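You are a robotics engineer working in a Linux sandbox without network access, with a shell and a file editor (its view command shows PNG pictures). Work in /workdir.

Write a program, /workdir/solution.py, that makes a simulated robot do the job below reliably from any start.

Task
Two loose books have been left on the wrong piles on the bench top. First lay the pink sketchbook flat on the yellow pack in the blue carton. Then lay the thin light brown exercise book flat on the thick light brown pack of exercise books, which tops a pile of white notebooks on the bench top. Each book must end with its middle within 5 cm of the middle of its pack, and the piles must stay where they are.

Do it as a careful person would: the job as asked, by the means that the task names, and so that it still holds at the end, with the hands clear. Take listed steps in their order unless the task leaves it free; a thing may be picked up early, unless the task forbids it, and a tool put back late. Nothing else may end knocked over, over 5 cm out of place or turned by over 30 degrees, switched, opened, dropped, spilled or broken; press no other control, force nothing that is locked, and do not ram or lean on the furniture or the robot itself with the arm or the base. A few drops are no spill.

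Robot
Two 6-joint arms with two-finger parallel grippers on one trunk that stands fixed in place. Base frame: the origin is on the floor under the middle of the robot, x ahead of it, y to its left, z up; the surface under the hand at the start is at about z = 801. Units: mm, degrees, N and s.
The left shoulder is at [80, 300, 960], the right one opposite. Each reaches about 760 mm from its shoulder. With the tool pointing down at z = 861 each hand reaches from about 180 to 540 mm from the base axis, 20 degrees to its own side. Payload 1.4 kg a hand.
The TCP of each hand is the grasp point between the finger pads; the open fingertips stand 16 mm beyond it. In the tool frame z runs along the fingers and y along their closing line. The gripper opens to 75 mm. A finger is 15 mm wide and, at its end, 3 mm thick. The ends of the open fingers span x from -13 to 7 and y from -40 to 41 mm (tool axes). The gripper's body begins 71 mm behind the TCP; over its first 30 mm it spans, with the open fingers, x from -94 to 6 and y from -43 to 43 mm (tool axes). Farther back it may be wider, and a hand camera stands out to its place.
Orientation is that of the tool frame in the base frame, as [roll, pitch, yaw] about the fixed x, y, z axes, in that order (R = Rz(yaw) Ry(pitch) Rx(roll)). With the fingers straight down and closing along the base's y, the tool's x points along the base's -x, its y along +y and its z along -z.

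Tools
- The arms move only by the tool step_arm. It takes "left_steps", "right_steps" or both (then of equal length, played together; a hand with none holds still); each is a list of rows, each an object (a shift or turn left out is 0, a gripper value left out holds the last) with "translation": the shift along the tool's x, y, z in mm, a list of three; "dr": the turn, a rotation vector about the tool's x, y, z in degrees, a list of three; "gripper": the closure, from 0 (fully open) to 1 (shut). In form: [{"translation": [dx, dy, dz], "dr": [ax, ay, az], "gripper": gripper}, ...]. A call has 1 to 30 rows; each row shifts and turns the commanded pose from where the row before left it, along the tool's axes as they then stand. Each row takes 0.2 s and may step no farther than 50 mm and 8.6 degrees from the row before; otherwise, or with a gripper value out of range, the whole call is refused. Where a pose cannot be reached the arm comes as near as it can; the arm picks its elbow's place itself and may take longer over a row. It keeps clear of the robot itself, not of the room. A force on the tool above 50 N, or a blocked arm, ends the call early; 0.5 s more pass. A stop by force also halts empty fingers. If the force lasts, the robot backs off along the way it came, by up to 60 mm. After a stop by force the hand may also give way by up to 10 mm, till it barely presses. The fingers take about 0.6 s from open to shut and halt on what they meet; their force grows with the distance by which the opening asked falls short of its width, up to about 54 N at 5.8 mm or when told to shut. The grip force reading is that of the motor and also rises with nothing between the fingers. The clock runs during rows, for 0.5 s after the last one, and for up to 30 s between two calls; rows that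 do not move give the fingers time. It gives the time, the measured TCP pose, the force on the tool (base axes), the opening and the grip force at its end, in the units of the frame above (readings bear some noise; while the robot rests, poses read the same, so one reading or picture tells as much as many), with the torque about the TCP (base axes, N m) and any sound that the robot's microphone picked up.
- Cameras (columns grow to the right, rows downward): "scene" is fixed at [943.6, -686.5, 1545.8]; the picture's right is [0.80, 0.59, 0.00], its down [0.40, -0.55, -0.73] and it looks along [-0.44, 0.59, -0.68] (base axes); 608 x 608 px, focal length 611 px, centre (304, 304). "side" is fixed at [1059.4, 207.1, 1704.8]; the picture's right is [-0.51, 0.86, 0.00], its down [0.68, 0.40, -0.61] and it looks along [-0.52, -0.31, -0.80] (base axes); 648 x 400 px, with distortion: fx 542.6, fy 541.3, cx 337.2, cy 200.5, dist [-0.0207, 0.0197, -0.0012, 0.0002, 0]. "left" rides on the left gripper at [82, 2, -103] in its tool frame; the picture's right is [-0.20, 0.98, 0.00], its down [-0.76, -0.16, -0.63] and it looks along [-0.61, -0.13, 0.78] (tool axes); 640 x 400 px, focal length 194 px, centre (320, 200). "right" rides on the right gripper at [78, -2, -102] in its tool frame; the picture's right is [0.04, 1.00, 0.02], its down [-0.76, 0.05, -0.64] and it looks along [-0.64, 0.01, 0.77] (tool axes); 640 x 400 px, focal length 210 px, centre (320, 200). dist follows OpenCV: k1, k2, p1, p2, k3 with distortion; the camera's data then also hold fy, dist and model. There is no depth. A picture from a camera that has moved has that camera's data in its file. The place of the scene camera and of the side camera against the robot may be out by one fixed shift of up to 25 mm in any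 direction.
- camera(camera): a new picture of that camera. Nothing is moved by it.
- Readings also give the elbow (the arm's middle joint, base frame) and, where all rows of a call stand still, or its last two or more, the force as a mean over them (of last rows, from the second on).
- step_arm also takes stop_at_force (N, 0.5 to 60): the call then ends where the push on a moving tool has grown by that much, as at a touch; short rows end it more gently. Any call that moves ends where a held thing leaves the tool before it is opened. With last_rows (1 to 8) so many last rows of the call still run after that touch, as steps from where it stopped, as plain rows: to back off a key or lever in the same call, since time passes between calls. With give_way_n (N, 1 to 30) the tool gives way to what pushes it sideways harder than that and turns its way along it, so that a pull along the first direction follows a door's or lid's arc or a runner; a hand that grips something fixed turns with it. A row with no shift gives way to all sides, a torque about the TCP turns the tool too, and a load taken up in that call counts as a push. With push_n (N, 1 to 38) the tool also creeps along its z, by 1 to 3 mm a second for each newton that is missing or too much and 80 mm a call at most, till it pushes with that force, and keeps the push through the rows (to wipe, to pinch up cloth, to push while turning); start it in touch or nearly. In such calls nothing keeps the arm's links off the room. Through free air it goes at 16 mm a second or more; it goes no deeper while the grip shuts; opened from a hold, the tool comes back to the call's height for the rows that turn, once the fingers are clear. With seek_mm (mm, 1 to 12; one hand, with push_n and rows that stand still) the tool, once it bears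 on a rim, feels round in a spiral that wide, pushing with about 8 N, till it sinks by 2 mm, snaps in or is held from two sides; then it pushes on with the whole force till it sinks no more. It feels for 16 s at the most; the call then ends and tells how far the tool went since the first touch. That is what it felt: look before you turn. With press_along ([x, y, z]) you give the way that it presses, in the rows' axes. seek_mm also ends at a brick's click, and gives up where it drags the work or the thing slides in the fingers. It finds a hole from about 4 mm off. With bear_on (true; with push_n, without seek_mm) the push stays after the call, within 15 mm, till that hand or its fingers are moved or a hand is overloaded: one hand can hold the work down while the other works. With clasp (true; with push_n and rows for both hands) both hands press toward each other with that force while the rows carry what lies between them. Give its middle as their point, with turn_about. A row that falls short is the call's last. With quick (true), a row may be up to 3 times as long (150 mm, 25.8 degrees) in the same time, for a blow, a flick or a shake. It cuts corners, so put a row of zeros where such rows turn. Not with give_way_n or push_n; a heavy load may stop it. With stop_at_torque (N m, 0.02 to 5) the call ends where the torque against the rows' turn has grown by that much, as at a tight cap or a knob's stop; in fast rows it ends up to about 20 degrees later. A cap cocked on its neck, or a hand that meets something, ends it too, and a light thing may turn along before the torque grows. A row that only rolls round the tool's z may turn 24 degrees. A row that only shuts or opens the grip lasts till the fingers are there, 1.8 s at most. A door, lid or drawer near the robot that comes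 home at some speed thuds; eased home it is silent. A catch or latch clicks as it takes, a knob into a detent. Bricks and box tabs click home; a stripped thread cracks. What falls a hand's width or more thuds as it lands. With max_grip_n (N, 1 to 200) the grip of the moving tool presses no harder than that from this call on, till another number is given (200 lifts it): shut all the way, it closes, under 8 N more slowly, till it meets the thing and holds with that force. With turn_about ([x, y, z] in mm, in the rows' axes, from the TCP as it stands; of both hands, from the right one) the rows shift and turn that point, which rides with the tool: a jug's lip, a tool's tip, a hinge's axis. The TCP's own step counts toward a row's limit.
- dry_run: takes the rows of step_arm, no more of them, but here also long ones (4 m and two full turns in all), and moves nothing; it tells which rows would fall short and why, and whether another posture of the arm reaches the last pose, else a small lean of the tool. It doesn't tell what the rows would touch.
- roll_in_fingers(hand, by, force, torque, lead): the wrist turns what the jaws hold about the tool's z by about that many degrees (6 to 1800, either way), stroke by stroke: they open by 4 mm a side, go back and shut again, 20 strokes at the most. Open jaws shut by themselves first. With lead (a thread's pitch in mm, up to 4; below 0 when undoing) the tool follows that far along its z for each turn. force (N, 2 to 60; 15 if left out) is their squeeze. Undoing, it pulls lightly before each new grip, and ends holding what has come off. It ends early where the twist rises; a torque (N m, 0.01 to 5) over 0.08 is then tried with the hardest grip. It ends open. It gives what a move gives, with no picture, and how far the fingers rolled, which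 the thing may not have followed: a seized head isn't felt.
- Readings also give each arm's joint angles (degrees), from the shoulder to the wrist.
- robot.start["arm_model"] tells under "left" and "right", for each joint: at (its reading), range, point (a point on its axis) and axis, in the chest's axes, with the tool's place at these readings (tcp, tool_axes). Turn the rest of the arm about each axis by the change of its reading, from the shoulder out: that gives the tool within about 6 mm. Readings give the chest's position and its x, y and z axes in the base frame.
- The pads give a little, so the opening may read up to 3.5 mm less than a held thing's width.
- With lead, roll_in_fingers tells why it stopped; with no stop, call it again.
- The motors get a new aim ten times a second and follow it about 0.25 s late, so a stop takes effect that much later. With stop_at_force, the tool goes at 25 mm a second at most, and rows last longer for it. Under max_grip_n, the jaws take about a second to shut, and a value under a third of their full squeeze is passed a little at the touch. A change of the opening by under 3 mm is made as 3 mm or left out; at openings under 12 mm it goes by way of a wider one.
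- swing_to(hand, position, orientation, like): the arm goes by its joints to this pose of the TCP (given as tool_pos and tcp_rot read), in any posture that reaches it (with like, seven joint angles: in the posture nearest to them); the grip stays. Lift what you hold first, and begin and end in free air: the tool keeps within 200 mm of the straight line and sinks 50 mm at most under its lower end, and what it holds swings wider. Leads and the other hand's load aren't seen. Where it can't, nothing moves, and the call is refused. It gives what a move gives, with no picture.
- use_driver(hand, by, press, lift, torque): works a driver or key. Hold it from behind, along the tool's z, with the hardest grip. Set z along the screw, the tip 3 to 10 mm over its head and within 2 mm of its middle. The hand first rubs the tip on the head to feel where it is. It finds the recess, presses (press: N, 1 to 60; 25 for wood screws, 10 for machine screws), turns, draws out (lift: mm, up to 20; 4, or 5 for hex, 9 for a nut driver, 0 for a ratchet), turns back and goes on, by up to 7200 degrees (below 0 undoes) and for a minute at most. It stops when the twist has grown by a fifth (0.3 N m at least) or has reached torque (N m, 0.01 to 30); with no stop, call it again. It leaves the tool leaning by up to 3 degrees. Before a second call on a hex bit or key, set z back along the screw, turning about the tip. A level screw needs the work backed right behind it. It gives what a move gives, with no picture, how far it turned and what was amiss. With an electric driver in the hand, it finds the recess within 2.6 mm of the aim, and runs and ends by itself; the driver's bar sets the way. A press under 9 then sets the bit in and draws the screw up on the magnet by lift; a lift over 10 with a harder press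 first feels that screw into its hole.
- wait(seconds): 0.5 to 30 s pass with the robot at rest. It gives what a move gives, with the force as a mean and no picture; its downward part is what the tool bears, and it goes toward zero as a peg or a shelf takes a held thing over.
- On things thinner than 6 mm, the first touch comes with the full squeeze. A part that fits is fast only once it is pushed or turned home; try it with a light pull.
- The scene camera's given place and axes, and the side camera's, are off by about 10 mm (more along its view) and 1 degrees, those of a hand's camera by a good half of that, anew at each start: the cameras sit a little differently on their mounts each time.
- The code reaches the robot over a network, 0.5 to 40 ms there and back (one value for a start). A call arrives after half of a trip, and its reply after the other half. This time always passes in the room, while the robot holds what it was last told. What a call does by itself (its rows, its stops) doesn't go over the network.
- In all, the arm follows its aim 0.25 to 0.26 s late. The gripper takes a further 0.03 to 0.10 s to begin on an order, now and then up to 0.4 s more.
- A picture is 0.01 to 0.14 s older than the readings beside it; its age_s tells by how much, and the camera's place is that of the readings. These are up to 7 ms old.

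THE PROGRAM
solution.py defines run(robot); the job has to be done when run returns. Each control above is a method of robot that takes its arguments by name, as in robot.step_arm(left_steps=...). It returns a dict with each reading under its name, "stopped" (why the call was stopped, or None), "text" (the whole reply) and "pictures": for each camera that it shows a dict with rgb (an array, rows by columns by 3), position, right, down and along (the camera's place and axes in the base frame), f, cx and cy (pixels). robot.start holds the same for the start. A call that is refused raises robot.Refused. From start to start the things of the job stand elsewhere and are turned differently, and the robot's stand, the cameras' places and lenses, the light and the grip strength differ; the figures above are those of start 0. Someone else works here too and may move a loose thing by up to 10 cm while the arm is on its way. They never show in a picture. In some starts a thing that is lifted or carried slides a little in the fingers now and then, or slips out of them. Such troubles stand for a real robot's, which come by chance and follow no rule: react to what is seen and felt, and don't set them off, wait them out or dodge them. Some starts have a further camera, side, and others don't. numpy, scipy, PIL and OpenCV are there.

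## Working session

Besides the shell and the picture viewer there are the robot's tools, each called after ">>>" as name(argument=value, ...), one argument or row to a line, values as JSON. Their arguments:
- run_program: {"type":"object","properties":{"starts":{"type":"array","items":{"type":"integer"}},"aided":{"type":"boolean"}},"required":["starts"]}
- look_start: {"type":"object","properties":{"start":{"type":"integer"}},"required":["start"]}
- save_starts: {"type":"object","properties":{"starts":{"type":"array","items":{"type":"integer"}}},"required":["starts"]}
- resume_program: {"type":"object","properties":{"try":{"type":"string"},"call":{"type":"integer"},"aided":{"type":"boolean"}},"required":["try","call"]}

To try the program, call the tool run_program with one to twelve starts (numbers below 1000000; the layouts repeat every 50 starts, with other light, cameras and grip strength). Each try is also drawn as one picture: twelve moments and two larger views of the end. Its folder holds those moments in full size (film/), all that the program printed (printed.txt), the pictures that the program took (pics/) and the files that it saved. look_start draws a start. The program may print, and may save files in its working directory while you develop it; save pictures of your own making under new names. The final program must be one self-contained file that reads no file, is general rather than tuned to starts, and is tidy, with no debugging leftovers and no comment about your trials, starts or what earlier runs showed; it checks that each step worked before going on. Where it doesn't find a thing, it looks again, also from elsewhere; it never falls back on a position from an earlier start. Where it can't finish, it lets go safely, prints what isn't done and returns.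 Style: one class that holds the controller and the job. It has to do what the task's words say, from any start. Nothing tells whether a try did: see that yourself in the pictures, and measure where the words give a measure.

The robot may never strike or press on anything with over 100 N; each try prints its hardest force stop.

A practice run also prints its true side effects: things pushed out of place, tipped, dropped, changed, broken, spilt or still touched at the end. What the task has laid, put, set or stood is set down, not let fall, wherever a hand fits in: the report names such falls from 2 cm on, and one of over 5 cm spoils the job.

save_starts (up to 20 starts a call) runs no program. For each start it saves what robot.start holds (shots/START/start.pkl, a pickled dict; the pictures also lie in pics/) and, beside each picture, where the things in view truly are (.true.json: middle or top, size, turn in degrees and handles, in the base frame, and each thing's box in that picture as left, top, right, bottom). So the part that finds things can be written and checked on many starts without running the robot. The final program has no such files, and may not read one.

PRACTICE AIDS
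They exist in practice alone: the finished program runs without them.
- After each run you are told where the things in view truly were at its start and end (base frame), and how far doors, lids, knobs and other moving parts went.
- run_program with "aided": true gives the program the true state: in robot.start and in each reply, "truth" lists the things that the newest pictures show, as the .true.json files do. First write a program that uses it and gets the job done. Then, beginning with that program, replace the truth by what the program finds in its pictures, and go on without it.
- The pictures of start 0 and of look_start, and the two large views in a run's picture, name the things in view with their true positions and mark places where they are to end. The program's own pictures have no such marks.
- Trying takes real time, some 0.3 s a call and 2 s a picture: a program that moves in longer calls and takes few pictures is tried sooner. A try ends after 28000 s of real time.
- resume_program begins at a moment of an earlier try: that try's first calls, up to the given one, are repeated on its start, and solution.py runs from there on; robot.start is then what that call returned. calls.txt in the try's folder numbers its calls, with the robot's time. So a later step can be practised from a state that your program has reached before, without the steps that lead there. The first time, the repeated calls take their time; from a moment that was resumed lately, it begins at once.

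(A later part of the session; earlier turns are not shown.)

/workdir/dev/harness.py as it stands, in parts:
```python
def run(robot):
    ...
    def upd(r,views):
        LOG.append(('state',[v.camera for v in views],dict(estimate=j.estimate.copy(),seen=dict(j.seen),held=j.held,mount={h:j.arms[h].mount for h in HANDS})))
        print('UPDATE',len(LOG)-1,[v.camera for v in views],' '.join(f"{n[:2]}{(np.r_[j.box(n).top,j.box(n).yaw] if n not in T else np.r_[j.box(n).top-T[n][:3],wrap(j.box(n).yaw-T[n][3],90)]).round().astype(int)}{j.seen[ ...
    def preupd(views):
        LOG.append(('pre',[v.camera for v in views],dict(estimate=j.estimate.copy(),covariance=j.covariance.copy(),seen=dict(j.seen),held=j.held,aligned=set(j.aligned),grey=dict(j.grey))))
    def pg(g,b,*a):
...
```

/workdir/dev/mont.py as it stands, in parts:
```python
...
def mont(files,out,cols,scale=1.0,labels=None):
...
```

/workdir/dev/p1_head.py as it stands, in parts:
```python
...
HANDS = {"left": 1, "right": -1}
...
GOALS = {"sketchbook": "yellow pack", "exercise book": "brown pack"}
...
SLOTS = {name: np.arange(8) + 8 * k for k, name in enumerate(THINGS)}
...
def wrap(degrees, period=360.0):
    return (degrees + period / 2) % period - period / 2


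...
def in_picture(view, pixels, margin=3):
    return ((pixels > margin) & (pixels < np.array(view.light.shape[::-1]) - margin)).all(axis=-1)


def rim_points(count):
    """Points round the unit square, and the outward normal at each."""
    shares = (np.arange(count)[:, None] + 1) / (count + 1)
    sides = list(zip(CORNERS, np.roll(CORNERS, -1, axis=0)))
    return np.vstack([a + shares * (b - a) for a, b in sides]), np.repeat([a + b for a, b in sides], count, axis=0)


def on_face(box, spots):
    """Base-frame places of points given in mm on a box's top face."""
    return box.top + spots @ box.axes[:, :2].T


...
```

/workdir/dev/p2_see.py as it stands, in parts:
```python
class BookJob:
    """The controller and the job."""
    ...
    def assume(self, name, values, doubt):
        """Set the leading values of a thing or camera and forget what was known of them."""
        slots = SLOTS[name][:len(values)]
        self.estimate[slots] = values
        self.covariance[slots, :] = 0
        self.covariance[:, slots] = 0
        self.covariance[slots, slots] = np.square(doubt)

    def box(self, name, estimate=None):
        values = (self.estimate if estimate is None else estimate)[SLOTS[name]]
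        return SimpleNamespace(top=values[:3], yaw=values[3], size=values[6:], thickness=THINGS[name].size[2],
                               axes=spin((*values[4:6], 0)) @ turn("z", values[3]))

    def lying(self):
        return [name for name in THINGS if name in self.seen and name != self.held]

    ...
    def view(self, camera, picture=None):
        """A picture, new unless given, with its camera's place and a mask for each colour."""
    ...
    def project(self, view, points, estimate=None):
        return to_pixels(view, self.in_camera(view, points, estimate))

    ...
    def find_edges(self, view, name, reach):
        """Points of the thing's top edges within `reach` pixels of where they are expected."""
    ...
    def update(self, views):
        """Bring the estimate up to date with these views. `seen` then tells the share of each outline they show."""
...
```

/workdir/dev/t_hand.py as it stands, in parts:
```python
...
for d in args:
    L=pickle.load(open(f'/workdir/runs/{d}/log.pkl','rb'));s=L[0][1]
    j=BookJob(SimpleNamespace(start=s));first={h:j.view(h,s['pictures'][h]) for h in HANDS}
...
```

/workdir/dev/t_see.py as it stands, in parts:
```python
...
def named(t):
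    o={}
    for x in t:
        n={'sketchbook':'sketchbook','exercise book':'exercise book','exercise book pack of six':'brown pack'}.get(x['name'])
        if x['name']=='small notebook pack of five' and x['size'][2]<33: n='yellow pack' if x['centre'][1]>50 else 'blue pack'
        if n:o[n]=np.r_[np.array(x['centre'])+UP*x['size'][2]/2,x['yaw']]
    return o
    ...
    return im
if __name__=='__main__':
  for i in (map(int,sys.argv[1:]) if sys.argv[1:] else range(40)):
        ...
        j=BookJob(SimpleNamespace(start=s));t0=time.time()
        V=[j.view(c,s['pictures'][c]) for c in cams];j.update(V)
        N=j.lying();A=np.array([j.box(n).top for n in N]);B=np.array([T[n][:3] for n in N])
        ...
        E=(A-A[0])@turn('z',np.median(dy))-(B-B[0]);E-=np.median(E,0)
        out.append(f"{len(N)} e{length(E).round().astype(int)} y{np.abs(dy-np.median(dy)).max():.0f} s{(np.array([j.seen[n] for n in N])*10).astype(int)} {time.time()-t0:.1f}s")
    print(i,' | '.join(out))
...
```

```bash
cd /workdir; cat runs/008_start27/out.txt | sed 's/  */ /g' | grep -v -E "survey[0-9]+ swing|withdraw|run[0-9]" | cut -c1-210
```

```text
 T sketchbook [668. 142. 919.5 86. 0. ]
 T yellow pack [596. 396. 948. -96. 0.]
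 T exercise book [ 599. -138. 906. -97. 0.]
 T brown pack [622. 137. 910. 86. 0.]
 T blue pack [ 643. -143. 900. -97. 0.]
 #1 <module>75 move587 l tip [298.9 302.7 986.2] err [0.2 0.5 2.2] dq [ 0.1 -0.2 -0.4 0.2 -0. 0. ] gap 74.9
 #2 <module>75 move587 r tip [ 301.5 -296. 984.6] err [-1.6 0.9 0.6] dq [ 0.2 -0.6 0.4 -0.1 -0.1 0.3] gap 74.9
UPDATE 12 ['scene', 'side', 'left', 'right'] sk[ 0 0 -4 0]1.0 ex[-1 -1 -3 0]1.0 ye[-2 0 -5 0]0.9 bl[-1 -2 -4 1]0.4 br[-1 -1 -4 1]0.3 [ 1. 0.2 1.9 2.2 0.3 -0.9]
PLAN sketchbook {'cost': np.float64(94.0), 'hand': 'left', 'spot': array([-51.4, 76.6]), 'angle': np.float64(-80.1), 'span': np.float64(196.4), 'roll': np.int64(90), 'pitch': np.int64(10), 'slide': array([ -2.8
ACT slide sketchbook ('left', array([ -3., -53., 0.]), array([620.2, 130.8, 929.1]))
 #13 reach_out620 swing614 l tip [570.6 141.5 979.3] err [ 1.2 -1.8 1.4] dq [-0.2 0.1 -0.2 -0.3 0.2 0. ] gap 0.0
 #14 come_close782 grip592 l tip [570.7 141.8 979.4] err [ 1.3 -1.5 1.5] dq [-0.1 0.1 -0.2 -0.3 0.1 0.1] gap 0.0
UPDATE 19 ['scene', 'side', 'left'] sk[ 1 0 -4 0]1.0 ex[ 1 -1 -3 0]1.0 ye[-1 1 -5 0]0.9 bl[ 1 -2 -4 1]0.4 br[ 2 -1 -4 0]0.3 [-2.7 -0.8 -0.8 -0.9 -0.5 -0.1]
 #20 slide796 move587 l tip [631.3 123.3 949. ] err [-0.4 -1.5 1.2] dq [-0.2 -0. -0.2 0.2 0. -0.1] gap 0.0
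 #21 slide797 move587 l tip [628.9 124.3 927.2] err [-2.7 -0.6 -2.5] dq [-0.1 -0.2 0.5 0.1 -0. -0.2] gap 0.0
 #22 slide798 settle605 l tip [630. 125.8 926.3] err [-1.6 0.9 -3.4] dq [ 0. 0. 0.4 -0. -0. -0.2] gap 0.0
 #23 slide798 settle605 l tip [631.3 125.4 927.4] err [-0.4 0.5 -2.3] dq [ 0. 0.1 0.3 -0.1 0. 0.4] gap 0.0
 #24 slide799 move587 l tip [630.9 125.5 917.8] err [-0.8 0.6 0.1] dq [ 0. -0.2 0.4 -0.1 -0.1 0.4] gap 0.0
 #25 put_right871 slide800 l tip [629.9 125. 915.3] err [-1.7 0.1 -2.4] dq [-0. -0.2 0.7 -0.3 -0.2 0.3] gap 0.0
 #26 put_right871 slide801 l tip [629.2 120.8 915.4] err [-2.4 -4. -2.3] dq [-0.3 -0.1 0.7 -0.4 -0.4 0.4] gap 0.0
 T sketchbook [664. 102. 919.5 93. 0. ]
 #27 slide802 move587 l tip [628. 71.3 916.4] err [-0.5 -0.6 -1.3] dq [-0. 0.2 -0.3 0.5 -0.3 0.3] gap 0.0
 #28 put_right871 slide803 l tip [630.8 73.7 918.4] err [2.1 1.7 0.7] dq [ 0.1 0.3 -0.6 0.3 0.4 0.2] gap 0.0
 #29 slide804 move587 l tip [631.1 73.4 945.6] err [ 2.4 1.5 -2.2] dq [ 0.1 0.4 0.1 -0.7 0.3 0.2] gap 0.0
UPDATE 37 ['scene', 'side', 'left'] sk[ 3 -1 -4 0]1.0 ex[ 2 -2 -4 0]1.0 ye[ 0 1 -5 0]0.9 bl[ 2 -2 -4 1]0.4 br[ 2 -1 -4 0]0.5 [-3. -0.4 0.4 -0.6 -1.3 0.1]
PLAN sketchbook {'cost': np.float64(62.2), 'hand': 'left', 'spot': array([-51.6, 76.7]), 'angle': np.float64(-80.1), 'span': np.float64(196.7), 'roll': np.int64(90), 'pitch': np.int64(26), 'slide': array([0., 0
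ACT pinch sketchbook 
 #38 reach_out620 swing614 l tip [536.3 27.1 960.3] err [ 0.8 -4.2 1.1] dq [-0.3 0.4 -0.4 -0.7 0.2 0.4] gap 48.3
 #39 come_close782 grip592 l tip [536.3 27.1 960.3] err [ 0.8 -4.2 1.1] dq [-0.3 0.4 -0.4 -0.7 0.2 0.4] gap 48.3
UPDATE 44 ['scene', 'side', 'left'] sk[ 4 0 -4 0]1.0 ex[ 2 -1 -4 0]0.9 ye[ 1 2 -5 0]0.9 bl[ 2 -1 -4 1]0.4 br[ 2 0 -4 0]0.5 [-1.7 -2.3 -2.4 -0.8 -0.7 -0.4]
 #45 pinch818 move587 l tip [535.3 36.1 913.3] err [-2.1 1.8 -2.1] dq [-0.1 -0.3 1.1 -0.8 0.1 0.4] gap 48.3
 #46 pinch820 move587 l tip [560.9 39.6 917.4] err [1. 0.3 1.8] dq [ 0.1 -0.1 0.1 -0.7 0.2 0. ] gap 48.3
 #47 pinch820 move587 l tip [603.5 47.5 917.3] err [-0.2 -1.7 1.8] dq [-0.2 0.1 -0.7 0.8 0.1 -0.3] gap 48.3
 T sketchbook [673. 106. 956.5 93. 28. ]
 #48 pinch822 move587 l tip [610.4 52. 989.3] err [-2.2 0.8 -7.9] dq [ 0.1 -0. 0.7 1.1 -1. 0.4] gap 8.7
 #49 pinch823 grip592 l tip [610.4 52. 989.2] err [-2.2 0.8 -8. ] dq [ 0.1 0. 0.7 1.1 -1. 0.4] gap 8.7
ACT lay sketchbook 
 T sketchbook [ 675. 103. 1026.5 93. 27. ]
 #50 lay834 move587 l tip [ 612.7 49.6 1059.3] err [ 0. -1.4 -6.5] dq [ 0.1 -0.1 0.7 0.3 -1.4 -0.1] gap 8.7
 T sketchbook [ 675. 105. 1029.5 94. 26. ]
 #51 lay836 settle605 l tip [ 613. 51. 1061.9] err [ 0.2 -0.2 -4. ] dq [ 0.1 0.1 0.4 0. -0.5 -0.2] gap 8.7
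 T sketchbook [566. 391. 996.5 91. 7. ]
 #52 lay834 move587 l tip [495.7 336.4 997.8] err [-0. 0.9 -3.7] dq [-0.1 0.1 -0.3 1.4 0.6 -0.3] gap 8.7
 T sketchbook [587. 394. 974.5 91. 7. ]
 #53 lay834 move587 l tip [516.3 339.9 975.9] err [ 0.9 0.8 -5.6] dq [ 0. 0.4 -0.4 1.3 0.3 -0.4] gap 8.7
 T sketchbook [588. 394. 974.5 91. 9. ]
 #54 lay839 grip592 l tip [517.3 339.9 982.5] err [1.8 0.8 0.6] dq [ 0.1 0.4 -0.5 -0.2 0.2 -0.3] gap 16.0
 T sketchbook [590. 393. 964.5 92. 5. ]
 #55 lay841 move587 l tip [521.8 337.9 960.2] err [-1.8 -2.5 -5.5] dq [-0.3 0.3 -0.2 1.2 -0.1 -0.4] gap 34.2
 #56 lay842 settle605 l tip [522.3 339. 961.1] err [-1.3 -1.5 -4.6] dq [-0.2 0.3 -0.1 0.9 -0.1 -0.3] gap 34.2
 T sketchbook [587. 394. 956.5 91. 0. ]
 #57 lay843 move587 l tip [465.2 331.4 971.1] err [0.3 1.6 2.1] dq [ 0.3 -0.2 0. -0.3 -0. -0.1] gap 34.2
UPDATE 65 ['scene', 'side', 'left'] sk[ 3 3 -4 0]1.0 ex[ 3 -2 -4 0]1.0 ye[ 1 2 -5 0]0.1 bl[ 3 -2 -4 1]0.4 br[ 2 -1 -4 0]0.9 [-1.6 1.8 -0. -0.7 -1.3 0.5]
PLAN exercise book {'cost': np.float64(25.7), 'hand': 'right', 'spot': array([-22.6, 70. ]), 'angle': np.float64(-72.1), 'span': np.float64(191.2), 'roll': np.int64(-90), 'pitch': np.int64(10), 'slide': array([
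ACT pinch exercise book 
 #66 reach_out620 swing614 r tip [ 464.6 -165.2 946.2] err [-2.3 0.7 -5.5] dq [ 0.4 0.7 0.4 -0.3 -0.3 -0.3] gap 49.4
 #67 come_close782 grip592 r tip [ 464.5 -165.2 946.1] err [-2.4 0.7 -5.6] dq [ 0.4 0.6 0.4 -0.1 -0.3 -0.2] gap 49.4
UPDATE 72 ['scene', 'side', 'right'] sk[ 4 3 -4 0]1.0 ex[ 3 -1 -4 0]1.0 ye[ 2 2 -5 0]0.1 bl[ 4 -1 -4 1]0.4 br[ 3 -1 -4 0]0.9 [-3.3 -2.1 0.1 1.8 -0.5 1.1]
 #73 pinch818 move587 r tip [ 467.8 -163.7 906.1] err [ 0.2 1.5 -0.8] dq [ 0.2 0.2 -0.2 0.1 0. -0.1] gap 49.4
 #74 pinch820 move587 r tip [ 491.7 -159.3 908.2] err [1.5 1.6 1.2] dq [ 0.1 -0.1 -0.5 0.5 -0. 0.1] gap 49.4
 #75 pinch820 move587 r tip [ 535.3 -151.6 906.5] err [ 0.9 0.7 -0.5] dq [ 0. 0.3 -0.3 -0.1 -0.1 0.1] gap 49.4
 T exercise book [ 599. -138. 925. -96. 10.]
 #76 pinch822 move587 r tip [ 533.9 -151.7 929.6] err [ 0.8 0.8 -2.9] dq [-0. 0.4 -0.3 0.4 0.2 -0.1] gap 5.3
 #77 pinch823 grip592 r tip [ 533.8 -151.8 929.5] err [ 0.7 0.7 -2.9] dq [-0. 0.3 -0.3 0.6 0.2 -0.1] gap 5.3
ACT lay exercise book 
 T exercise book [ 599. -138. 973. -96. 13.]
 #78 lay834 move587 r tip [ 534.7 -151.7 983.8] err [1.5 0.7 8.6] dq [-0.1 -0.1 0. -2. 0.3 -0.5] gap 5.3
 T exercise book [ 599. -139. 968. -97. 14.]
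 #79 lay836 settle605 r tip [ 534.9 -151.7 980.2] err [1.7 0.8 5.3] dq [ 0. -0.2 -0.5 -0.2 -0.1 -0.2] gap 5.3
 T exercise book [596. 123. 956. -90. 10.]
 #80 lay834 move587 r tip [529.2 102.4 968.1] err [0.3 1.7 6.2] dq [ 0.1 -0.2 -0.5 -0.1 -0.2 -0.4] gap 5.3
 T exercise book [595. 123. 952. -90. 11.]
 #81 lay836 settle605 r tip [528.9 102.3 964.4] err [0.1 1.7 2.7] dq [ 0.1 -0. -0.6 0.5 -0.2 -0.3] gap 5.3
 T exercise book [612. 130. 934. -90. 10.]
 #82 lay834 move587 r tip [547.5 107.8 946.1] err [-0.4 1. 4.3] dq [ 0.1 -0.2 -0.2 -0.2 -0.2 -0.6] gap 5.3
 T exercise book [612. 129. 930. -90. 9.]
 #83 lay839 grip592 r tip [546.4 107.8 943.8] err [-1.4 1.1 2.1] dq [ 0.2 -0.2 -0.1 0.4 -0.3 -0.5] gap 16.3
 T exercise book [618. 132. 925. -91. 5.]
 #84 lay841 move587 r tip [555.1 111.1 933.5] err [-0.9 1.7 5. ] dq [ 0.2 -0.4 0.3 -0.8 -0.4 0.1] gap 34.6
 #85 lay842 settle605 r tip [555.6 111.1 933.7] err [-0.4 1.8 5.3] dq [ 0.2 -0.2 -0.3 -0.1 -0.4 0.1] gap 34.6
 #86 lay842 settle605 r tip [555.8 111.4 933.5] err [-0.2 2. 5.1] dq [ 0.2 -0.3 -0.2 -0.3 -0.2 -0.1] gap 34.6
 #87 lay842 settle605 r tip [556.2 111.4 933.1] err [0.2 2. 4.7] dq [ 0.1 -0.3 -0.1 -0.5 -0. -0.1] gap 34.2
 #88 lay842 settle605 r tip [556.3 111.4 933. ] err [0.3 2. 4.6] dq [ 0.1 -0.3 -0.1 -0.5 0. -0.1] gap 34.2
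 #89 lay842 settle605 r tip [556.6 111.3 933. ] err [0.6 1.9 4.6] dq [ 0.1 -0. -0.7 0.3 -0. -0. ] gap 34.2
 T exercise book [619. 128. 916. -87. 0.]
 #90 lay843 move587 r tip [501.4 85.6 912.8] err [ 2.8 -5.3 -18.2] dq [-0.7 1.6 0.3 0.1 0.6 -0.1] gap 34.6
UPDATE 98 ['scene', 'side', 'right'] sk[ 4 3 -4 0]1.0 ex[ 4 -1 -5 0]0.9 ye[ 1 1 -5 0]0.1 bl[ 5 -2 -4 1]1.0 br[34 -7 -6 4]0.6 [ 1.5 2.3 4.1 2. 0.2 -0.7]
ACT slide exercise book ('left', array([31.1, 2.5, -0. ]), array([645.9, 134.5, 924.6]))
 #99 reach_out620 swing614 l tip [592.3 141. 973.8] err [ 0.7 -3.9 1.9] dq [-0.5 0.2 -0.4 -0. 0.4 0.2] gap 0.0
 #100 come_close782 grip592 l tip [592.3 140.9 974.1] err [ 0.7 -4. 2.2] dq [-0.5 0.1 -0.3 -0.1 0.4 0.2] gap 0.0
UPDATE 105 ['scene', 'side', 'left'] sk[ 4 3 -4 0]1.0 ex[ 4 -1 -5 0]0.8 ye[ 1 0 -5 0]0.1 bl[ 5 -2 -4 1]1.0 br[34 -6 -6 3]0.5 [-0.7 -0.5 -1.6 -1.3 -0.5 -0.1]
 #106 slide796 move587 l tip [656.3 127.5 945.6] err [-0.1 -0.9 2.3] dq [-0.1 -0.1 -0.2 0.2 0.2 -0. ] gap 0.0
 #107 slide797 move587 l tip [655.2 128.8 924. ] err [-1.1 0.3 -1.2] dq [-0.1 -0. 0.2 0.1 0.4 0. ] gap 0.0
 #108 slide799 move587 l tip [655.9 128.6 914.2] err [-0.5 0.1 0.9] dq [-0.1 -0.2 0.3 -0.2 0.4 0.1] gap 0.0
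 #109 put_right871 slide800 l tip [654.9 128.5 910.9] err [-1.4 0. -2.3] dq [-0.1 -0.1 0.5 -0.2 0.1 0.1] gap 0.0
 #110 put_right871 slide801 l tip [656.6 129.1 912.2] err [ 0.1 0.6 -1.1] dq [-0.1 -0. 0.5 -0.8 0.6 0.1] gap 0.0
 T exercise book [651. 129. 916. -88. 0.]
 #111 slide802 move587 l tip [687.5 129.8 911.9] err [ 0. -1. -1.4] dq [-0.1 -0.1 0.6 -0.9 0.2 0.2] gap 0.0
 #112 put_right871 slide803 l tip [688.5 129.6 914.7] err [ 1. -1.2 1.4] dq [-0.1 0. -0.1 -0.3 -0. 0.3] gap 0.0
 #113 slide804 move587 l tip [687.1 129.9 940.8] err [-0.3 -0.9 -2.4] dq [-0.1 0.1 0.3 -0.3 -0.1 0.2] gap 0.0
UPDATE 121 ['scene', 'side', 'left'] sk[ 4 3 -4 0]1.0 ex[-37 -2 -5 0]0.6 ye[ 1 1 -5 0]0.1 bl[ 5 -2 -4 1]1.0 br[56 -7 -6 6]0.7 [ 0.1 -0.8 1.4 -0.6 -0.8 0.4]
ACT slide exercise book ('left', array([54.6, 2.9, -0. ]), array([669.8, 134.8, 922.6]))
 #122 reach_out620 swing614 l tip [614.1 142. 978. ] err [ 2.3 -4.8 6.3] dq [-0.5 0.1 -0.7 -0.3 0.3 0.1] gap 0.0
 #123 come_close782 grip592 l tip [614.2 142.2 978.1] err [ 2.4 -4.6 6.4] dq [-0.4 0.1 -0.8 -0.3 0.3 0.1] gap 0.0
UPDATE 128 ['scene', 'side', 'left'] sk[ 3 3 -4 0]1.0 ex[-33 -2 -5 -1]0.5 ye[ 1 0 -5 0]0.1 bl[ 4 -1 -4 1]1.0 br[55 -7 -6 7]0.6 [ 3.3 0.7 1.8 -2.2 2.5 -0.8]
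 #129 slide796 move587 l tip [682.2 126.9 942.7] err [-2.3 -2.4 -0. ] dq [-0.3 -0.2 0.1 0.5 -0. 0.1] gap 0.0
 #130 slide797 move587 l tip [682.6 128.9 923.3] err [-1.9 -0.5 -1.5] dq [-0.2 -0.2 0.5 -0. 0.2 0.3] gap 0.0
 #131 slide799 move587 l tip [684.7 128.4 917.2] err [ 0.1 -1. 4.2] dq [-0.2 -0.3 0.1 -0.2 0.3 0.3] gap 0.0
 #132 put_right871 slide800 l tip [683.5 127.8 914. ] err [-1.1 -1.5 1. ] dq [-0.2 -0.3 0.7 -0.8 0. 0.2] gap 0.0
 #133 put_right871 slide801 l tip [685. 129. 914.7] err [ 0.3 -0.4 1.6] dq [-0.1 -0.2 0.7 -1.3 0.3 0.2] gap 0.0
 T exercise book [665. 129. 916. -88. 1.]
 #134 slide802 move587 l tip [741.6 131.5 914.8] err [ 2.4 -0.7 1.8] dq [ 0. 0.3 -0.6 -0.2 -0.2 0.3] gap 0.0
 #135 put_right871 slide803 l tip [743.1 131.4 918.4] err [ 3.9 -0.8 5.4] dq [ 0.1 0.5 -1.5 0.3 -0.2 0.5] gap 0.0
 #136 slide804 move587 l tip [740.6 132. 940. ] err [ 1.5 -0.2 -2.8] dq [ 0.1 0.7 -0.8 0.4 -0.3 0.5] gap 0.0
UPDATE 144 ['scene', 'side', 'left'] sk[ 3 3 -4 0]1.0 ex[-50 -3 -5 0]0.6 ye[ 1 0 -5 0]0.1 bl[ 4 -1 -4 1]1.0 br[66 -7 -6 7]0.7 [-1. 0.2 0.8 -0.7 -1.1 0.4]
ACT slide exercise book ('left', array([62.9, 3.3, -0. ]), array([670.1, 134.6, 922.6]))
 #145 reach_out620 swing614 l tip [615.9 142.6 981.2] err [ 0.7 -4.9 6.5] dq [-0.6 -0.2 -0.5 -0.2 0.5 0.1] gap 0.0
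 #146 come_close782 grip592 l tip [616.3 143.1 981.1] err [ 1.1 -4.4 6.4] dq [-0.5 -0.2 -0.5 -0.2 0.4 0.2] gap 0.0
UPDATE 151 ['scene', 'side', 'left'] sk[ 3 3 -4 0]1.0 ex[-47 -1 -5 -2]0.5 ye[ 0 0 -5 0]0.1 bl[ 4 -1 -4 1]1.0 br[68 -7 -6 7]0.7 [ 2.3 -0.3 2.2 -1.8 2.4 -0.7]
 #152 slide796 move587 l tip [684.9 128.1 944.6] err [ 0.4 -1.2 1.7] dq [-0.1 0. -0.4 0.4 -0.1 0.1] gap 0.0
 #153 slide797 move587 l tip [684.2 130.5 924.2] err [-0.3 1. -0.5] dq [-0. 0.1 -0.3 0.6 0.4 0. ] gap 0.0
 #154 slide799 move587 l tip [685.6 129.7 917.6] err [1. 0.2 4.7] dq [-0.1 -0.2 -0.5 0.4 0.4 0.1] gap 0.0
 #155 put_right871 slide800 l tip [684.8 129.3 914.6] err [ 0.2 -0.1 1.7] dq [-0. -0.2 0.1 -0.3 0.1 0.1] gap 0.0
 #156 put_right871 slide801 l tip [686.3 129.7 914.9] err [1.7 0.3 1.9] dq [-0. 0.1 0.1 -0.8 0.4 0.3] gap 0.0
 T exercise book [677. 129. 917. -88. 6.]
 #157 slide802 move587 l tip [749.3 131.8 911.9] err [ 1.9 -0.8 -1. ] dq [-0. 0.7 -0.9 0. 0.1 -0. ] gap 0.0
 T exercise book [677. 129. 915. -88. 0.]
 #158 put_right871 slide803 l tip [751.7 130.8 917.3] err [ 4.2 -1.7 4.2] dq [-0. 0.7 -1.4 -0.3 -0.1 0.2] gap 0.0
 #159 slide804 move587 l tip [748.8 131.2 939.9] err [ 1.4 -1.3 -2.9] dq [-0. 0.9 -1.3 0.7 -0.1 0.2] gap 0.0
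UPDATE 167 ['scene', 'side', 'left'] sk[ 3 3 -4 0]1.0 ex[-62 -2 -4 -1]0.6 ye[ 0 0 -5 0]0.1 bl[ 4 -1 -4 1]1.0 br[78 -7 -6 7]0.7 [-0.2 1.4 0.8 -0.7 -1. 0.6]
Not done: the exercise book does not lie on the middle of the brown pack.
```

```bash
cd /workdir/dev; cat > replay.py <<'E'
"""replay.py RUN [update index to draw] : re-run all updates of a try with the present code"""
import sys,time,pickle
sys.argv,args=sys.argv[:1],sys.argv[1:]
from t_see import *
def draw(j,v,crop=None):
    k=3 if crop else 1.5
    im=cv2.resize(v.rgb[...,::-1].astype(np.uint8),None,fx=k,fy=k)
    for n in j.lying():
        b=j.box(n);P=j.project(v,on_face(b,rim_points(40)[0]*b.size))
        for p in P[in_picture(v,P)]: cv2.circle(im,(int(p[0]*k),int(p[1]*k)),1 if crop else 0,(0,255,0) if n in GOALS else (255,0,0),-1)
        for p in j.find_edges(v,n,3).pixels: cv2.circle(im,(int(p[0]*k),int(p[1]*k)),2,(0,0,255) if n in GOALS else (255,0,255),-1)
    if crop:
        c=(j.project(v,j.box(crop).top[None])[0]*k).astype(int);x=np.clip(c[0]-330,0,im.shape[1]-660);y=np.clip(c[1]-280,0,im.shape[0]-560);im=im[y:y+560,x:x+660]
    return im
def replay(d,at=None,crop=None,quiet=False,old=False):
    L=pickle.load(open(f'/workdir/runs/{d}/log.pkl','rb'));j=BookJob(SimpleNamespace(start=L[0][2]));V={};T={};out=[]
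    states=[r for k,_,r in L if k=='state'];last=None
    for h in HANDS:j.arms[h].mount=states[-1]['mount'][h]
    for i,(k,kw,r) in enumerate(L):
        if 'truth' in r and r['truth']:T.update(named(r['truth']))
        if 'clock' in r:j.readings=r
        if k=='camera':V[kw['camera']]=j.view(kw['camera'],r['pictures'][kw['camera']])
        if k=='state':last=r
        if k=='pre':
            j.held=r['held']
            for n in GOALS:
                s=SLOTS[n]
                if last and np.abs(r['estimate'][s]-last['estimate'][s]).max()>0:
                    v=r['estimate'][s[:4]].copy();v[3]+=90*round((j.estimate[s[3]]-last['estimate'][s[3]])/90);j.assume(n,v,np.sqrt(r['covariance'][s[:4],s[:4]]))
            W=[V[c] for c in kw if c!='side' or not os.environ.get('NOSIDE')];t0=time.time();j.update(W)
            E={n:np.r_[j.box(n).top-T[n][:3],wrap(j.box(n).yaw-T[n][3],90)] if n in T else np.r_[j.box(n).top,j.box(n).yaw] for n in j.lying()};out.append((i,E,dict(j.seen)))
            if not quiet:print(i,' '.join(f"{n[:2]}{E[n].round().astype(int)}{j.seen[n]:.1f}" for n in E),f'{time.time()-t0:.1f}s')
            if i==at:
                if old:j.estimate=L[i+1][2]['estimate']
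                print([j.box(n).size for n in j.lying()]);mont([draw(j,v,crop) for v in W],'m.png',3 if crop else 2,0.8);return j,W
    return out
import os
if __name__=='__main__':
    replay(args[0],int(args[1]) if args[1:] else None,args[2] if args[2:] else None)
E
python3 replay.py 008_start27 97 'brown pack'
```

```text
11 sk[ 0  0 -4  0]1.0 ex[-1 -1 -3  0]1.0 ye[-2  0 -5  0]0.9 bl[-1 -2 -4  1]0.4 br[-1 -1 -4  1]0.3 0.7s
18 sk[ 1  0 -4  0]1.0 ex[ 1 -1 -3  0]1.0 ye[-1  1 -5  0]0.9 bl[ 1 -2 -4  1]0.4 br[ 2 -1 -4  0]0.3 0.6s
36 sk[ 3 -1 -4  0]1.0 ex[ 2 -2 -4  0]1.0 ye[ 0  1 -5  0]0.9 bl[ 2 -2 -4  1]0.4 br[ 2  0 -4  0]0.5 0.5s
43 sk[ 4  0 -4  0]1.0 ex[ 2 -1 -4  0]0.9 ye[ 1  2 -5  0]0.9 bl[ 2 -1 -4  1]0.4 br[ 2  1 -4  0]0.5 0.5s
64 sk[ 3  3 -4  0]1.0 ex[ 3 -2 -4  0]1.0 ye[ 1  2 -5  0]0.1 bl[ 3 -2 -4  1]0.4 br[ 2  0 -4  0]0.9 0.5s
71 sk[ 4  3 -4  0]1.0 ex[ 3 -1 -4  0]1.0 ye[ 2  2 -5  0]0.1 bl[ 4 -1 -4  1]0.4 br[ 3  0 -4  0]0.9 0.5s
97 sk[ 4  3 -4  0]1.0 ex[ 4 -1 -5  0]0.9 ye[ 1  1 -5  0]0.1 bl[ 5 -2 -4  1]1.0 br[34 -6 -6  4]0.6 0.7s
[array([151.4, 201.8]), array([184.1, 188.2]), array([147.6, 208.5]), array([147.5, 207.9]), array([147.9, 208.5])]
```

View /workdir/dev/m.png

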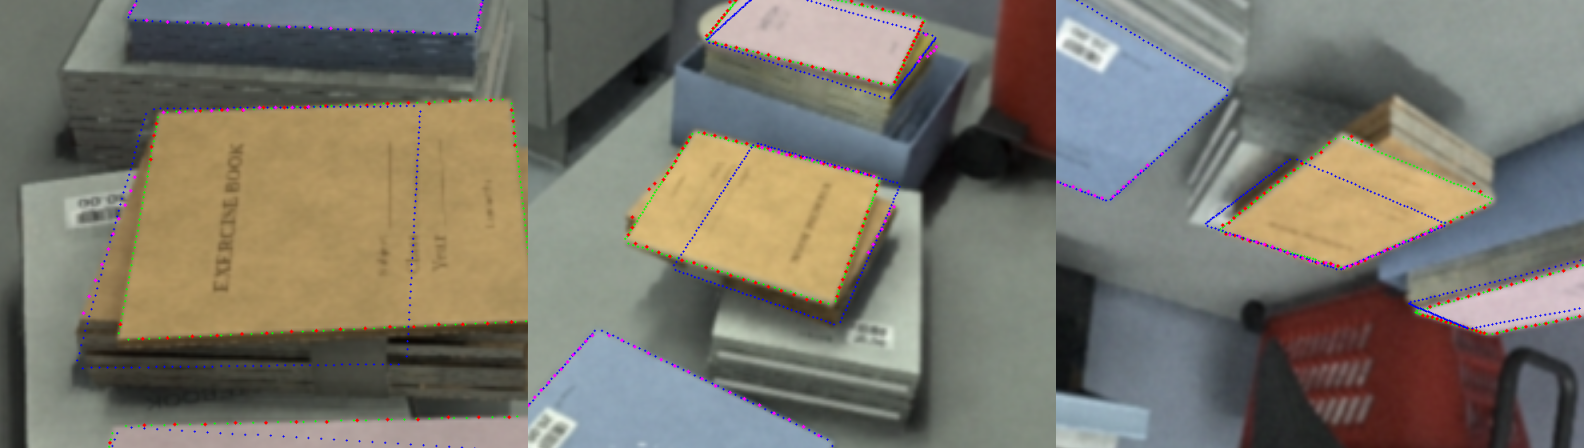

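```bash
cd /workdir; cat > dev/show.sh <<'E'
#!/bin/bash
cat /workdir/runs/$1/out.txt | sed 's/  */ /g; s/np.float64//g; s/np.int64//g; s/ dq \[[^]]*\]//; s/array//g' | grep -v -E "survey[0-9]+ swing|withdraw|<module>|come_close|settle" | cut -c1-200
E
chmod +x dev/show.sh; dev/show.sh 008_start28 | sed -n 6,50p; dev/show.sh 008_start0 | grep -E "^ T|PLAN|ACT" | sed -n 6,22p
```

```text
UPDATE 12 ['scene', 'side', 'left', 'right'] sk[ 1 -3 0 -1]1.0 ex[ 1 -2 0 -1]1.0 ye[ 0 -2 -3 0]0.9 bl[-1 -3 0 0]0.4 br[ 0 -1 -1 0]0.4 [ 0.1 -2.6 -4.4 -0. 1.4 0. ]
PLAN sketchbook {'cost': (27.2), 'hand': 'right', 'spot': ([17.1, 76.5]), 'angle': (-102.6), 'span': (193.0), 'roll': (-90), 'pitch': (10), 'slide': ([0., 0., 0.])}
ACT pinch sketchbook 
 #13 reach_out620 swing614 r tip [ 456.9 -166.6 953.7] err [-3.8 1.7 -5.8] gap 49.6
UPDATE 19 ['scene', 'side', 'right'] sk[ 0 -2 2 -1]1.0 ex[-1 -1 2 -1]1.0 ye[ 0 -1 -1 0]0.9 bl[-2 -2 2 0]0.4 br[-1 0 2 0]0.4 [ 2.3 -1.6 -6.2 -0.8 1.9 0.7]
 #20 pinch818 move587 r tip [ 457.1 -168. 915.1] err [-2.3 -0.2 -2.1] gap 49.6
 #21 pinch820 move587 r tip [ 480.1 -155.3 918.9] err [0.7 1. 1.4] gap 49.6
 #22 pinch820 move587 r tip [ 520.3 -133.3 919.1] err [1.8 0.7 1.6] gap 49.6
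 T sketchbook [583. -95. 933.5 -48. 10. ]
 #23 pinch822 move587 r tip [ 519.1 -134.6 944.5] err [ 1.7 -0. -0.3] gap 8.6
 #24 pinch823 grip592 r tip [ 519. -134.2 944.4] err [ 1.6 0.4 -0.4] gap 8.6
ACT lay sketchbook 
 T sketchbook [ 581. -96. 1001.5 -48. 10. ]
 #25 lay834 move587 r tip [ 517.8 -135.3 1014.4] err [ 0.4 -0.7 1.1] gap 8.6
 T sketchbook [508. 172. 988.5 -41. 7. ]
 T yellow pack [530. 212. 943. -89. 0.]
 #26 lay834 move587 r tip [ 443. 122.2 1000.4] err [1.1 1.9 0.4] gap 8.6
 T sketchbook [521. 183. 965.5 -41. 8. ]
 #27 lay834 move587 r tip [457.6 132.9 978.1] err [-0.4 0.8 -1.8] gap 8.6
 #28 lay839 grip592 r tip [458.7 133.6 983. ] err [0.7 1.4 2.8] gap 15.7
 T sketchbook [524. 185. 955.5 -41. 2. ]
 #29 lay841 move587 r tip [463.2 137.9 959. ] err [-1.5 0.9 -5.6] gap 35.0
 T sketchbook [526. 185. 955.5 -41. 2. ]
 T sketchbook [521. 181. 951.5 -41. 0. ]
 #32 lay843 move587 r tip [417.6 101.1 967.6] err [ 1. -0.5 -0.2] gap 35.0
UPDATE 40 ['scene', 'side', 'right'] sk[1 0 0 0]1.0 ex[-1 -2 1 -1]1.0 ye[-2 -1 -1 0]0.5 bl[-2 -3 1 0]0.4 br[-1 0 -1 0]0.9 [ 0.3 0.1 0.2 -0.2 2. 0.1]
ACT slide sketchbook ('left', ([ 5.8, 27.8, -0. ]), ([528.3, 250.1, 964.9]))
 #41 reach_out620 swing614 l tip [ 474.7 253.3 1008.2] err [-1.2 0.1 -5.2] gap 0.0
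UPDATE 47 ['scene', 'side', 'left'] sk[2 0 0 0]1.0 ex[-1 -2 1 -1]1.0 ye[ 0 -1 -2 0]0.5 bl[-2 -2 1 0]0.4 br[ 0 0 -1 -1]0.9 [-1.7 -2.3 8.6 3.1 -2.2 -0.3]
 #48 slide796 move587 l tip [539.9 245.8 981.7] err [ 0.2 -0.7 -1.5] gap 0.0
 #49 slide797 move587 l tip [537.6 246.2 962. ] err [-2.1 -0.3 -3.2] gap 0.0
 #52 slide799 move587 l tip [540.1 247.1 952. ] err [ 0.4 0.6 -1.2] gap 0.0
 #53 put_right871 slide800 l tip [539.6 246.3 949.8] err [-0.1 -0.2 -3.4] gap 0.0
 #54 put_right871 slide801 l tip [540.7 255.9 950. ] err [ 0.8 9.1 -3.1] gap 0.0
 T sketchbook [525. 192. 951.5 -40. 0. ]
 #55 slide802 move587 l tip [545.9 283.5 950.1] err [ 0.2 8.8 -2.9] gap 0.0
 #56 put_right871 slide803 l tip [548. 278. 952.5] err [ 2.4 3.6 -0.7] gap 0.0
 #57 slide804 move587 l tip [545.8 275.2 984.1] err [0.3 0.9 0.9] gap 0.0
UPDATE 65 ['scene', 'side', 'left'] sk[ 2 -1 0 -1]1.0 ex[-1 -1 1 -1]1.0 ye[-1 0 -2 0]0.4 bl[-2 -2 0 0]0.4 br[ 0 0 -1 0]0.9 [ 1.3 0.3 4.8 2.6 -2.6 -1. ]
PLAN exercise book {'cost': (27.7), 'hand': 'right', 'spot': ([22.4, 69.4]), 'angle': (-107.9), 'span': (189.8), 'roll': (-90), 'pitch': (10), 'slide': ([0., 0., 0.])}
ACT pinch exercise book 
 #66 reach_out620 swing614 r tip [ 418.4 -299.7 939.6] err [-3.4 -0.2 -4.9] gap 49.3
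UPDATE 72 ['scene', 'side', 'right'] sk[ 2 -1 0 -1]1.0 ex[-3 -1 1 -1]1.0 ye[-1 0 -2 0]0.4 bl[-3 -2 1 -1]0.4 br[-1 0 -1 -1]0.9 [ 3.6 -1.4 -2.1 -0.5 2. 0.5]
 #73 pinch818 move587 r tip [ 417.2 -297.1 903.5] err [-2.9 -0.4 -2.7] gap 49.3
 #74 pinch820 move587 r tip [ 441.9 -304.3 908.5] err [0.7 1.5 1.9] gap 49.3
PLAN sketchbook {'cost': (61.2), 'hand': 'right', 'spot': ([-51.4, 0. ]), 'angle': (0.0), 'span': (126.8), 'roll': (-90), 'pitch': (10), 'slide': ([-29.9, -8.7, 0. ])}
ACT slide sketchbook ('right', ([-24.7, -7.2, 0. ]), ([ 731.4, -118.6, 929.5]))
 T sketchbook [ 664. -93. 920.5 -167. 0. ]
PLAN sketchbook {'cost': (56.4), 'hand': 'right', 'spot': ([-51.5, 0. ]), 'angle': (0.0), 'span': (127.0), 'roll': (-90), 'pitch': (10), 'slide': ([-19.4, -5.7, 0. ])}
ACT slide sketchbook ('right', ([-12.6, -3.7, 0. ]), ([ 720.9, -123. , 928.4]))
 T sketchbook [ 657. -92. 920.5 -170. 0. ]
PLAN sketchbook {'cost': (21.8), 'hand': 'right', 'spot': ([-51.5, 0. ]), 'angle': (0.0), 'span': (127.1), 'roll': (-90), 'pitch': (10), 'slide': ([0., 0., 0.])}
ACT pinch sketchbook 
 T sketchbook [ 658. -92. 932.5 -171. 9. ]
ACT lay sketchbook 
 T sketchbook [ 657. -93. 996.5 -171. 10. ]
 T sketchbook [ 583. 147. 992.5 -171. 5. ]
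 T sketchbook [ 599. 151. 970.5 -170. 5. ]
 T sketchbook [ 598. 150. 964.5 -171. 5. ]
 T sketchbook [ 605. 153. 964.5 -171. 5. ]
 T sketchbook [ 600. 149. 957.5 -169. 0. ]
PLAN exercise book {'cost': (25.2), 'hand': 'right', 'spot': ([ 0. , 69.6]), 'angle': (-90.0), 'span': (163.1), 'roll': (-90), 'pitch': (10), 'slide': ([0., 0., 0.])}
```

```bash
cd /workdir; grep -E "#(8[7-9]|9[0-6]) " runs/008_start27/out.txt | sed 's/  */ /g'; grep -h "lay843" runs/008*/out.txt | sed 's/  */ /g'; python3 - <<'E'
import pickle,numpy as np
L=pickle.load(open('/workdir/runs/008_start27/log.pkl','rb'))
for i in (88,89,90):
    print(i,[(np.round(r['translation'],1).tolist(),np.round(r['dr'],1).tolist()) for r in L[i][1]['right_steps']][:4], L[i][2]['right_ft_force'],L[i][2]['right_ft_torque'],L[i][2]['clock'])
print([l for l in L[90][2]['text'].split('\n') if 'left' not in l])
E
```

```text
 #87 lay842 settle605 r tip [556.2 111.4 933.1] err [0.2 2. 4.7] dq [ 0.1 -0.3 -0.1 -0.5 -0. -0.1] gap 34.2
 #88 lay842 settle605 r tip [556.3 111.4 933. ] err [0.3 2. 4.6] dq [ 0.1 -0.3 -0.1 -0.5 0. -0.1] gap 34.2
 #89 lay842 settle605 r tip [556.6 111.3 933. ] err [0.6 1.9 4.6] dq [ 0.1 -0. -0.7 0.3 -0. -0. ] gap 34.2
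 #90 lay843 move587 r tip [501.4 85.6 912.8] err [ 2.8 -5.3 -18.2] dq [-0.7 1.6 0.3 0.1 0.6 -0.1] gap 34.6
 #91 withdraw625 swing614 r tip [ 167.6 -146.7 1080.7] err [-2.9 -1.3 -1.5] dq [ 0.8 -1. 0.7 -0.1 -0.4 0.3] gap 72.6
 #92 survey759 swing614 r tip [ 411.3 -172.7 1143.8] err [ 1. -0.5 -3.3] dq [-0.1 -0.4 1.5 -1. -0.1 0.3] gap 72.6
 #94 survey763 swing614 r tip [ 248.5 -298.3 1081. ] err [-1.6 1.4 -1.2] dq [ 0.5 -0.9 0.8 -0.4 -0.2 0.8] gap 72.6
 #77 lay843 move587 r tip [506.2 134.2 961.8] err [ 0.7 1.3 -7.3] dq [ 0. 1. -0.2 -0.3 -0.2 -0.2] gap 34.9
 #106 lay843 move587 r tip [ 573.6 -147.3 929.1] err [ 0.3 1.7 -3. ] dq [ 0.1 0.5 -0.1 -0.1 0.1 0.1] gap 34.6
 #57 lay843 move587 l tip [465.2 331.4 971.1] err [0.3 1.6 2.1] dq [ 0.3 -0.2 0. -0.3 -0. -0.1] gap 34.2
 #90 lay843 move587 r tip [501.4 85.6 912.8] err [ 2.8 -5.3 -18.2] dq [-0.7 1.6 0.3 0.1 0.6 -0.1] gap 34.6
 #32 lay843 move587 r tip [417.6 101.1 967.6] err [ 1. -0.5 -0.2] dq [-0.1 0.1 -0.1 0.1 0. 0. ] gap 35.0
 #85 lay843 move587 r tip [481.1 -28.3 925.3] err [-0.9 -0.4 -4. ] dq [0. 0.3 0.2 0. 0.2 0.1] gap 32.3
 #30 lay843 move587 l tip [281.1 220. 977.1] err [ 0.9 -1. -1.5] dq [ 0.3 0.8 -0.3 -0.1 -0.3 0. ] gap 34.9
 #58 lay843 move587 r tip [422.6 13.7 936.5] err [ 0.1 -1.6 -3.1] dq [-0.2 0.1 0.2 0.1 0.4 0.1] gap 34.4
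88 [([1.4, 3.8, 1.5], [-0.6, 0.2, -0.1]), ([0.0, 0.0, 0.0], [0.0, 0.0, 0.0])] [-3.2, -0.5, 4.2] [-0.05, 0.06, -0.04] 107.6
89 [([1.4, 3.7, 1.3], [-0.6, 0.3, -0.2]), ([0.0, 0.0, 0.0], [0.0, 0.0, 0.0])] [-5.0, -3.8, 3.1] [0.06, 0.0, 0.01] 108.6
90 [([-0.9, -5.5, -14.3], [1.4, -0.1, 0.5]), ([0.1, 3.7, -6.6], [0.0, 0.0, -0.0]), ([0.1, 3.7, -6.6], [0.0, 0.0, -0.0]), ([0.1, 3.7, -6.6], [0.0, 0.0, -0.0])] [6.8, 7.4, -2.2] [0.04, -0.03, 0.06] 110.7
['clock: 110.7', 'right_tool_pos: [492.1, 81.1, 919.7]', 'right_tcp_rot: [-122.6, -2.9, -72.9]', 'right_ft_force: [6.8, 7.4, -2.2]', 'right_ft_torque: [0.04, -0.03, 0.06]', 'right_finger_gap: 34.6', 'right_finger_force: 0.1', 'right_joint angles: [53.7, 40.9, 0.0, 87.6, 0.6, 121.6, -70.3]', 'right_elbow: [174.1, -144.1, 1159.1]', "right joints allow a turn about the tool's z of: [190.0, -40.0]", 'chest position: [0.1, -0.1, 959.9]', 'chest axes: [[1.0, 0.0, 0.0], [0.0, 1.0, 0.0], [0.0, 0.0, 1.0]]']
```

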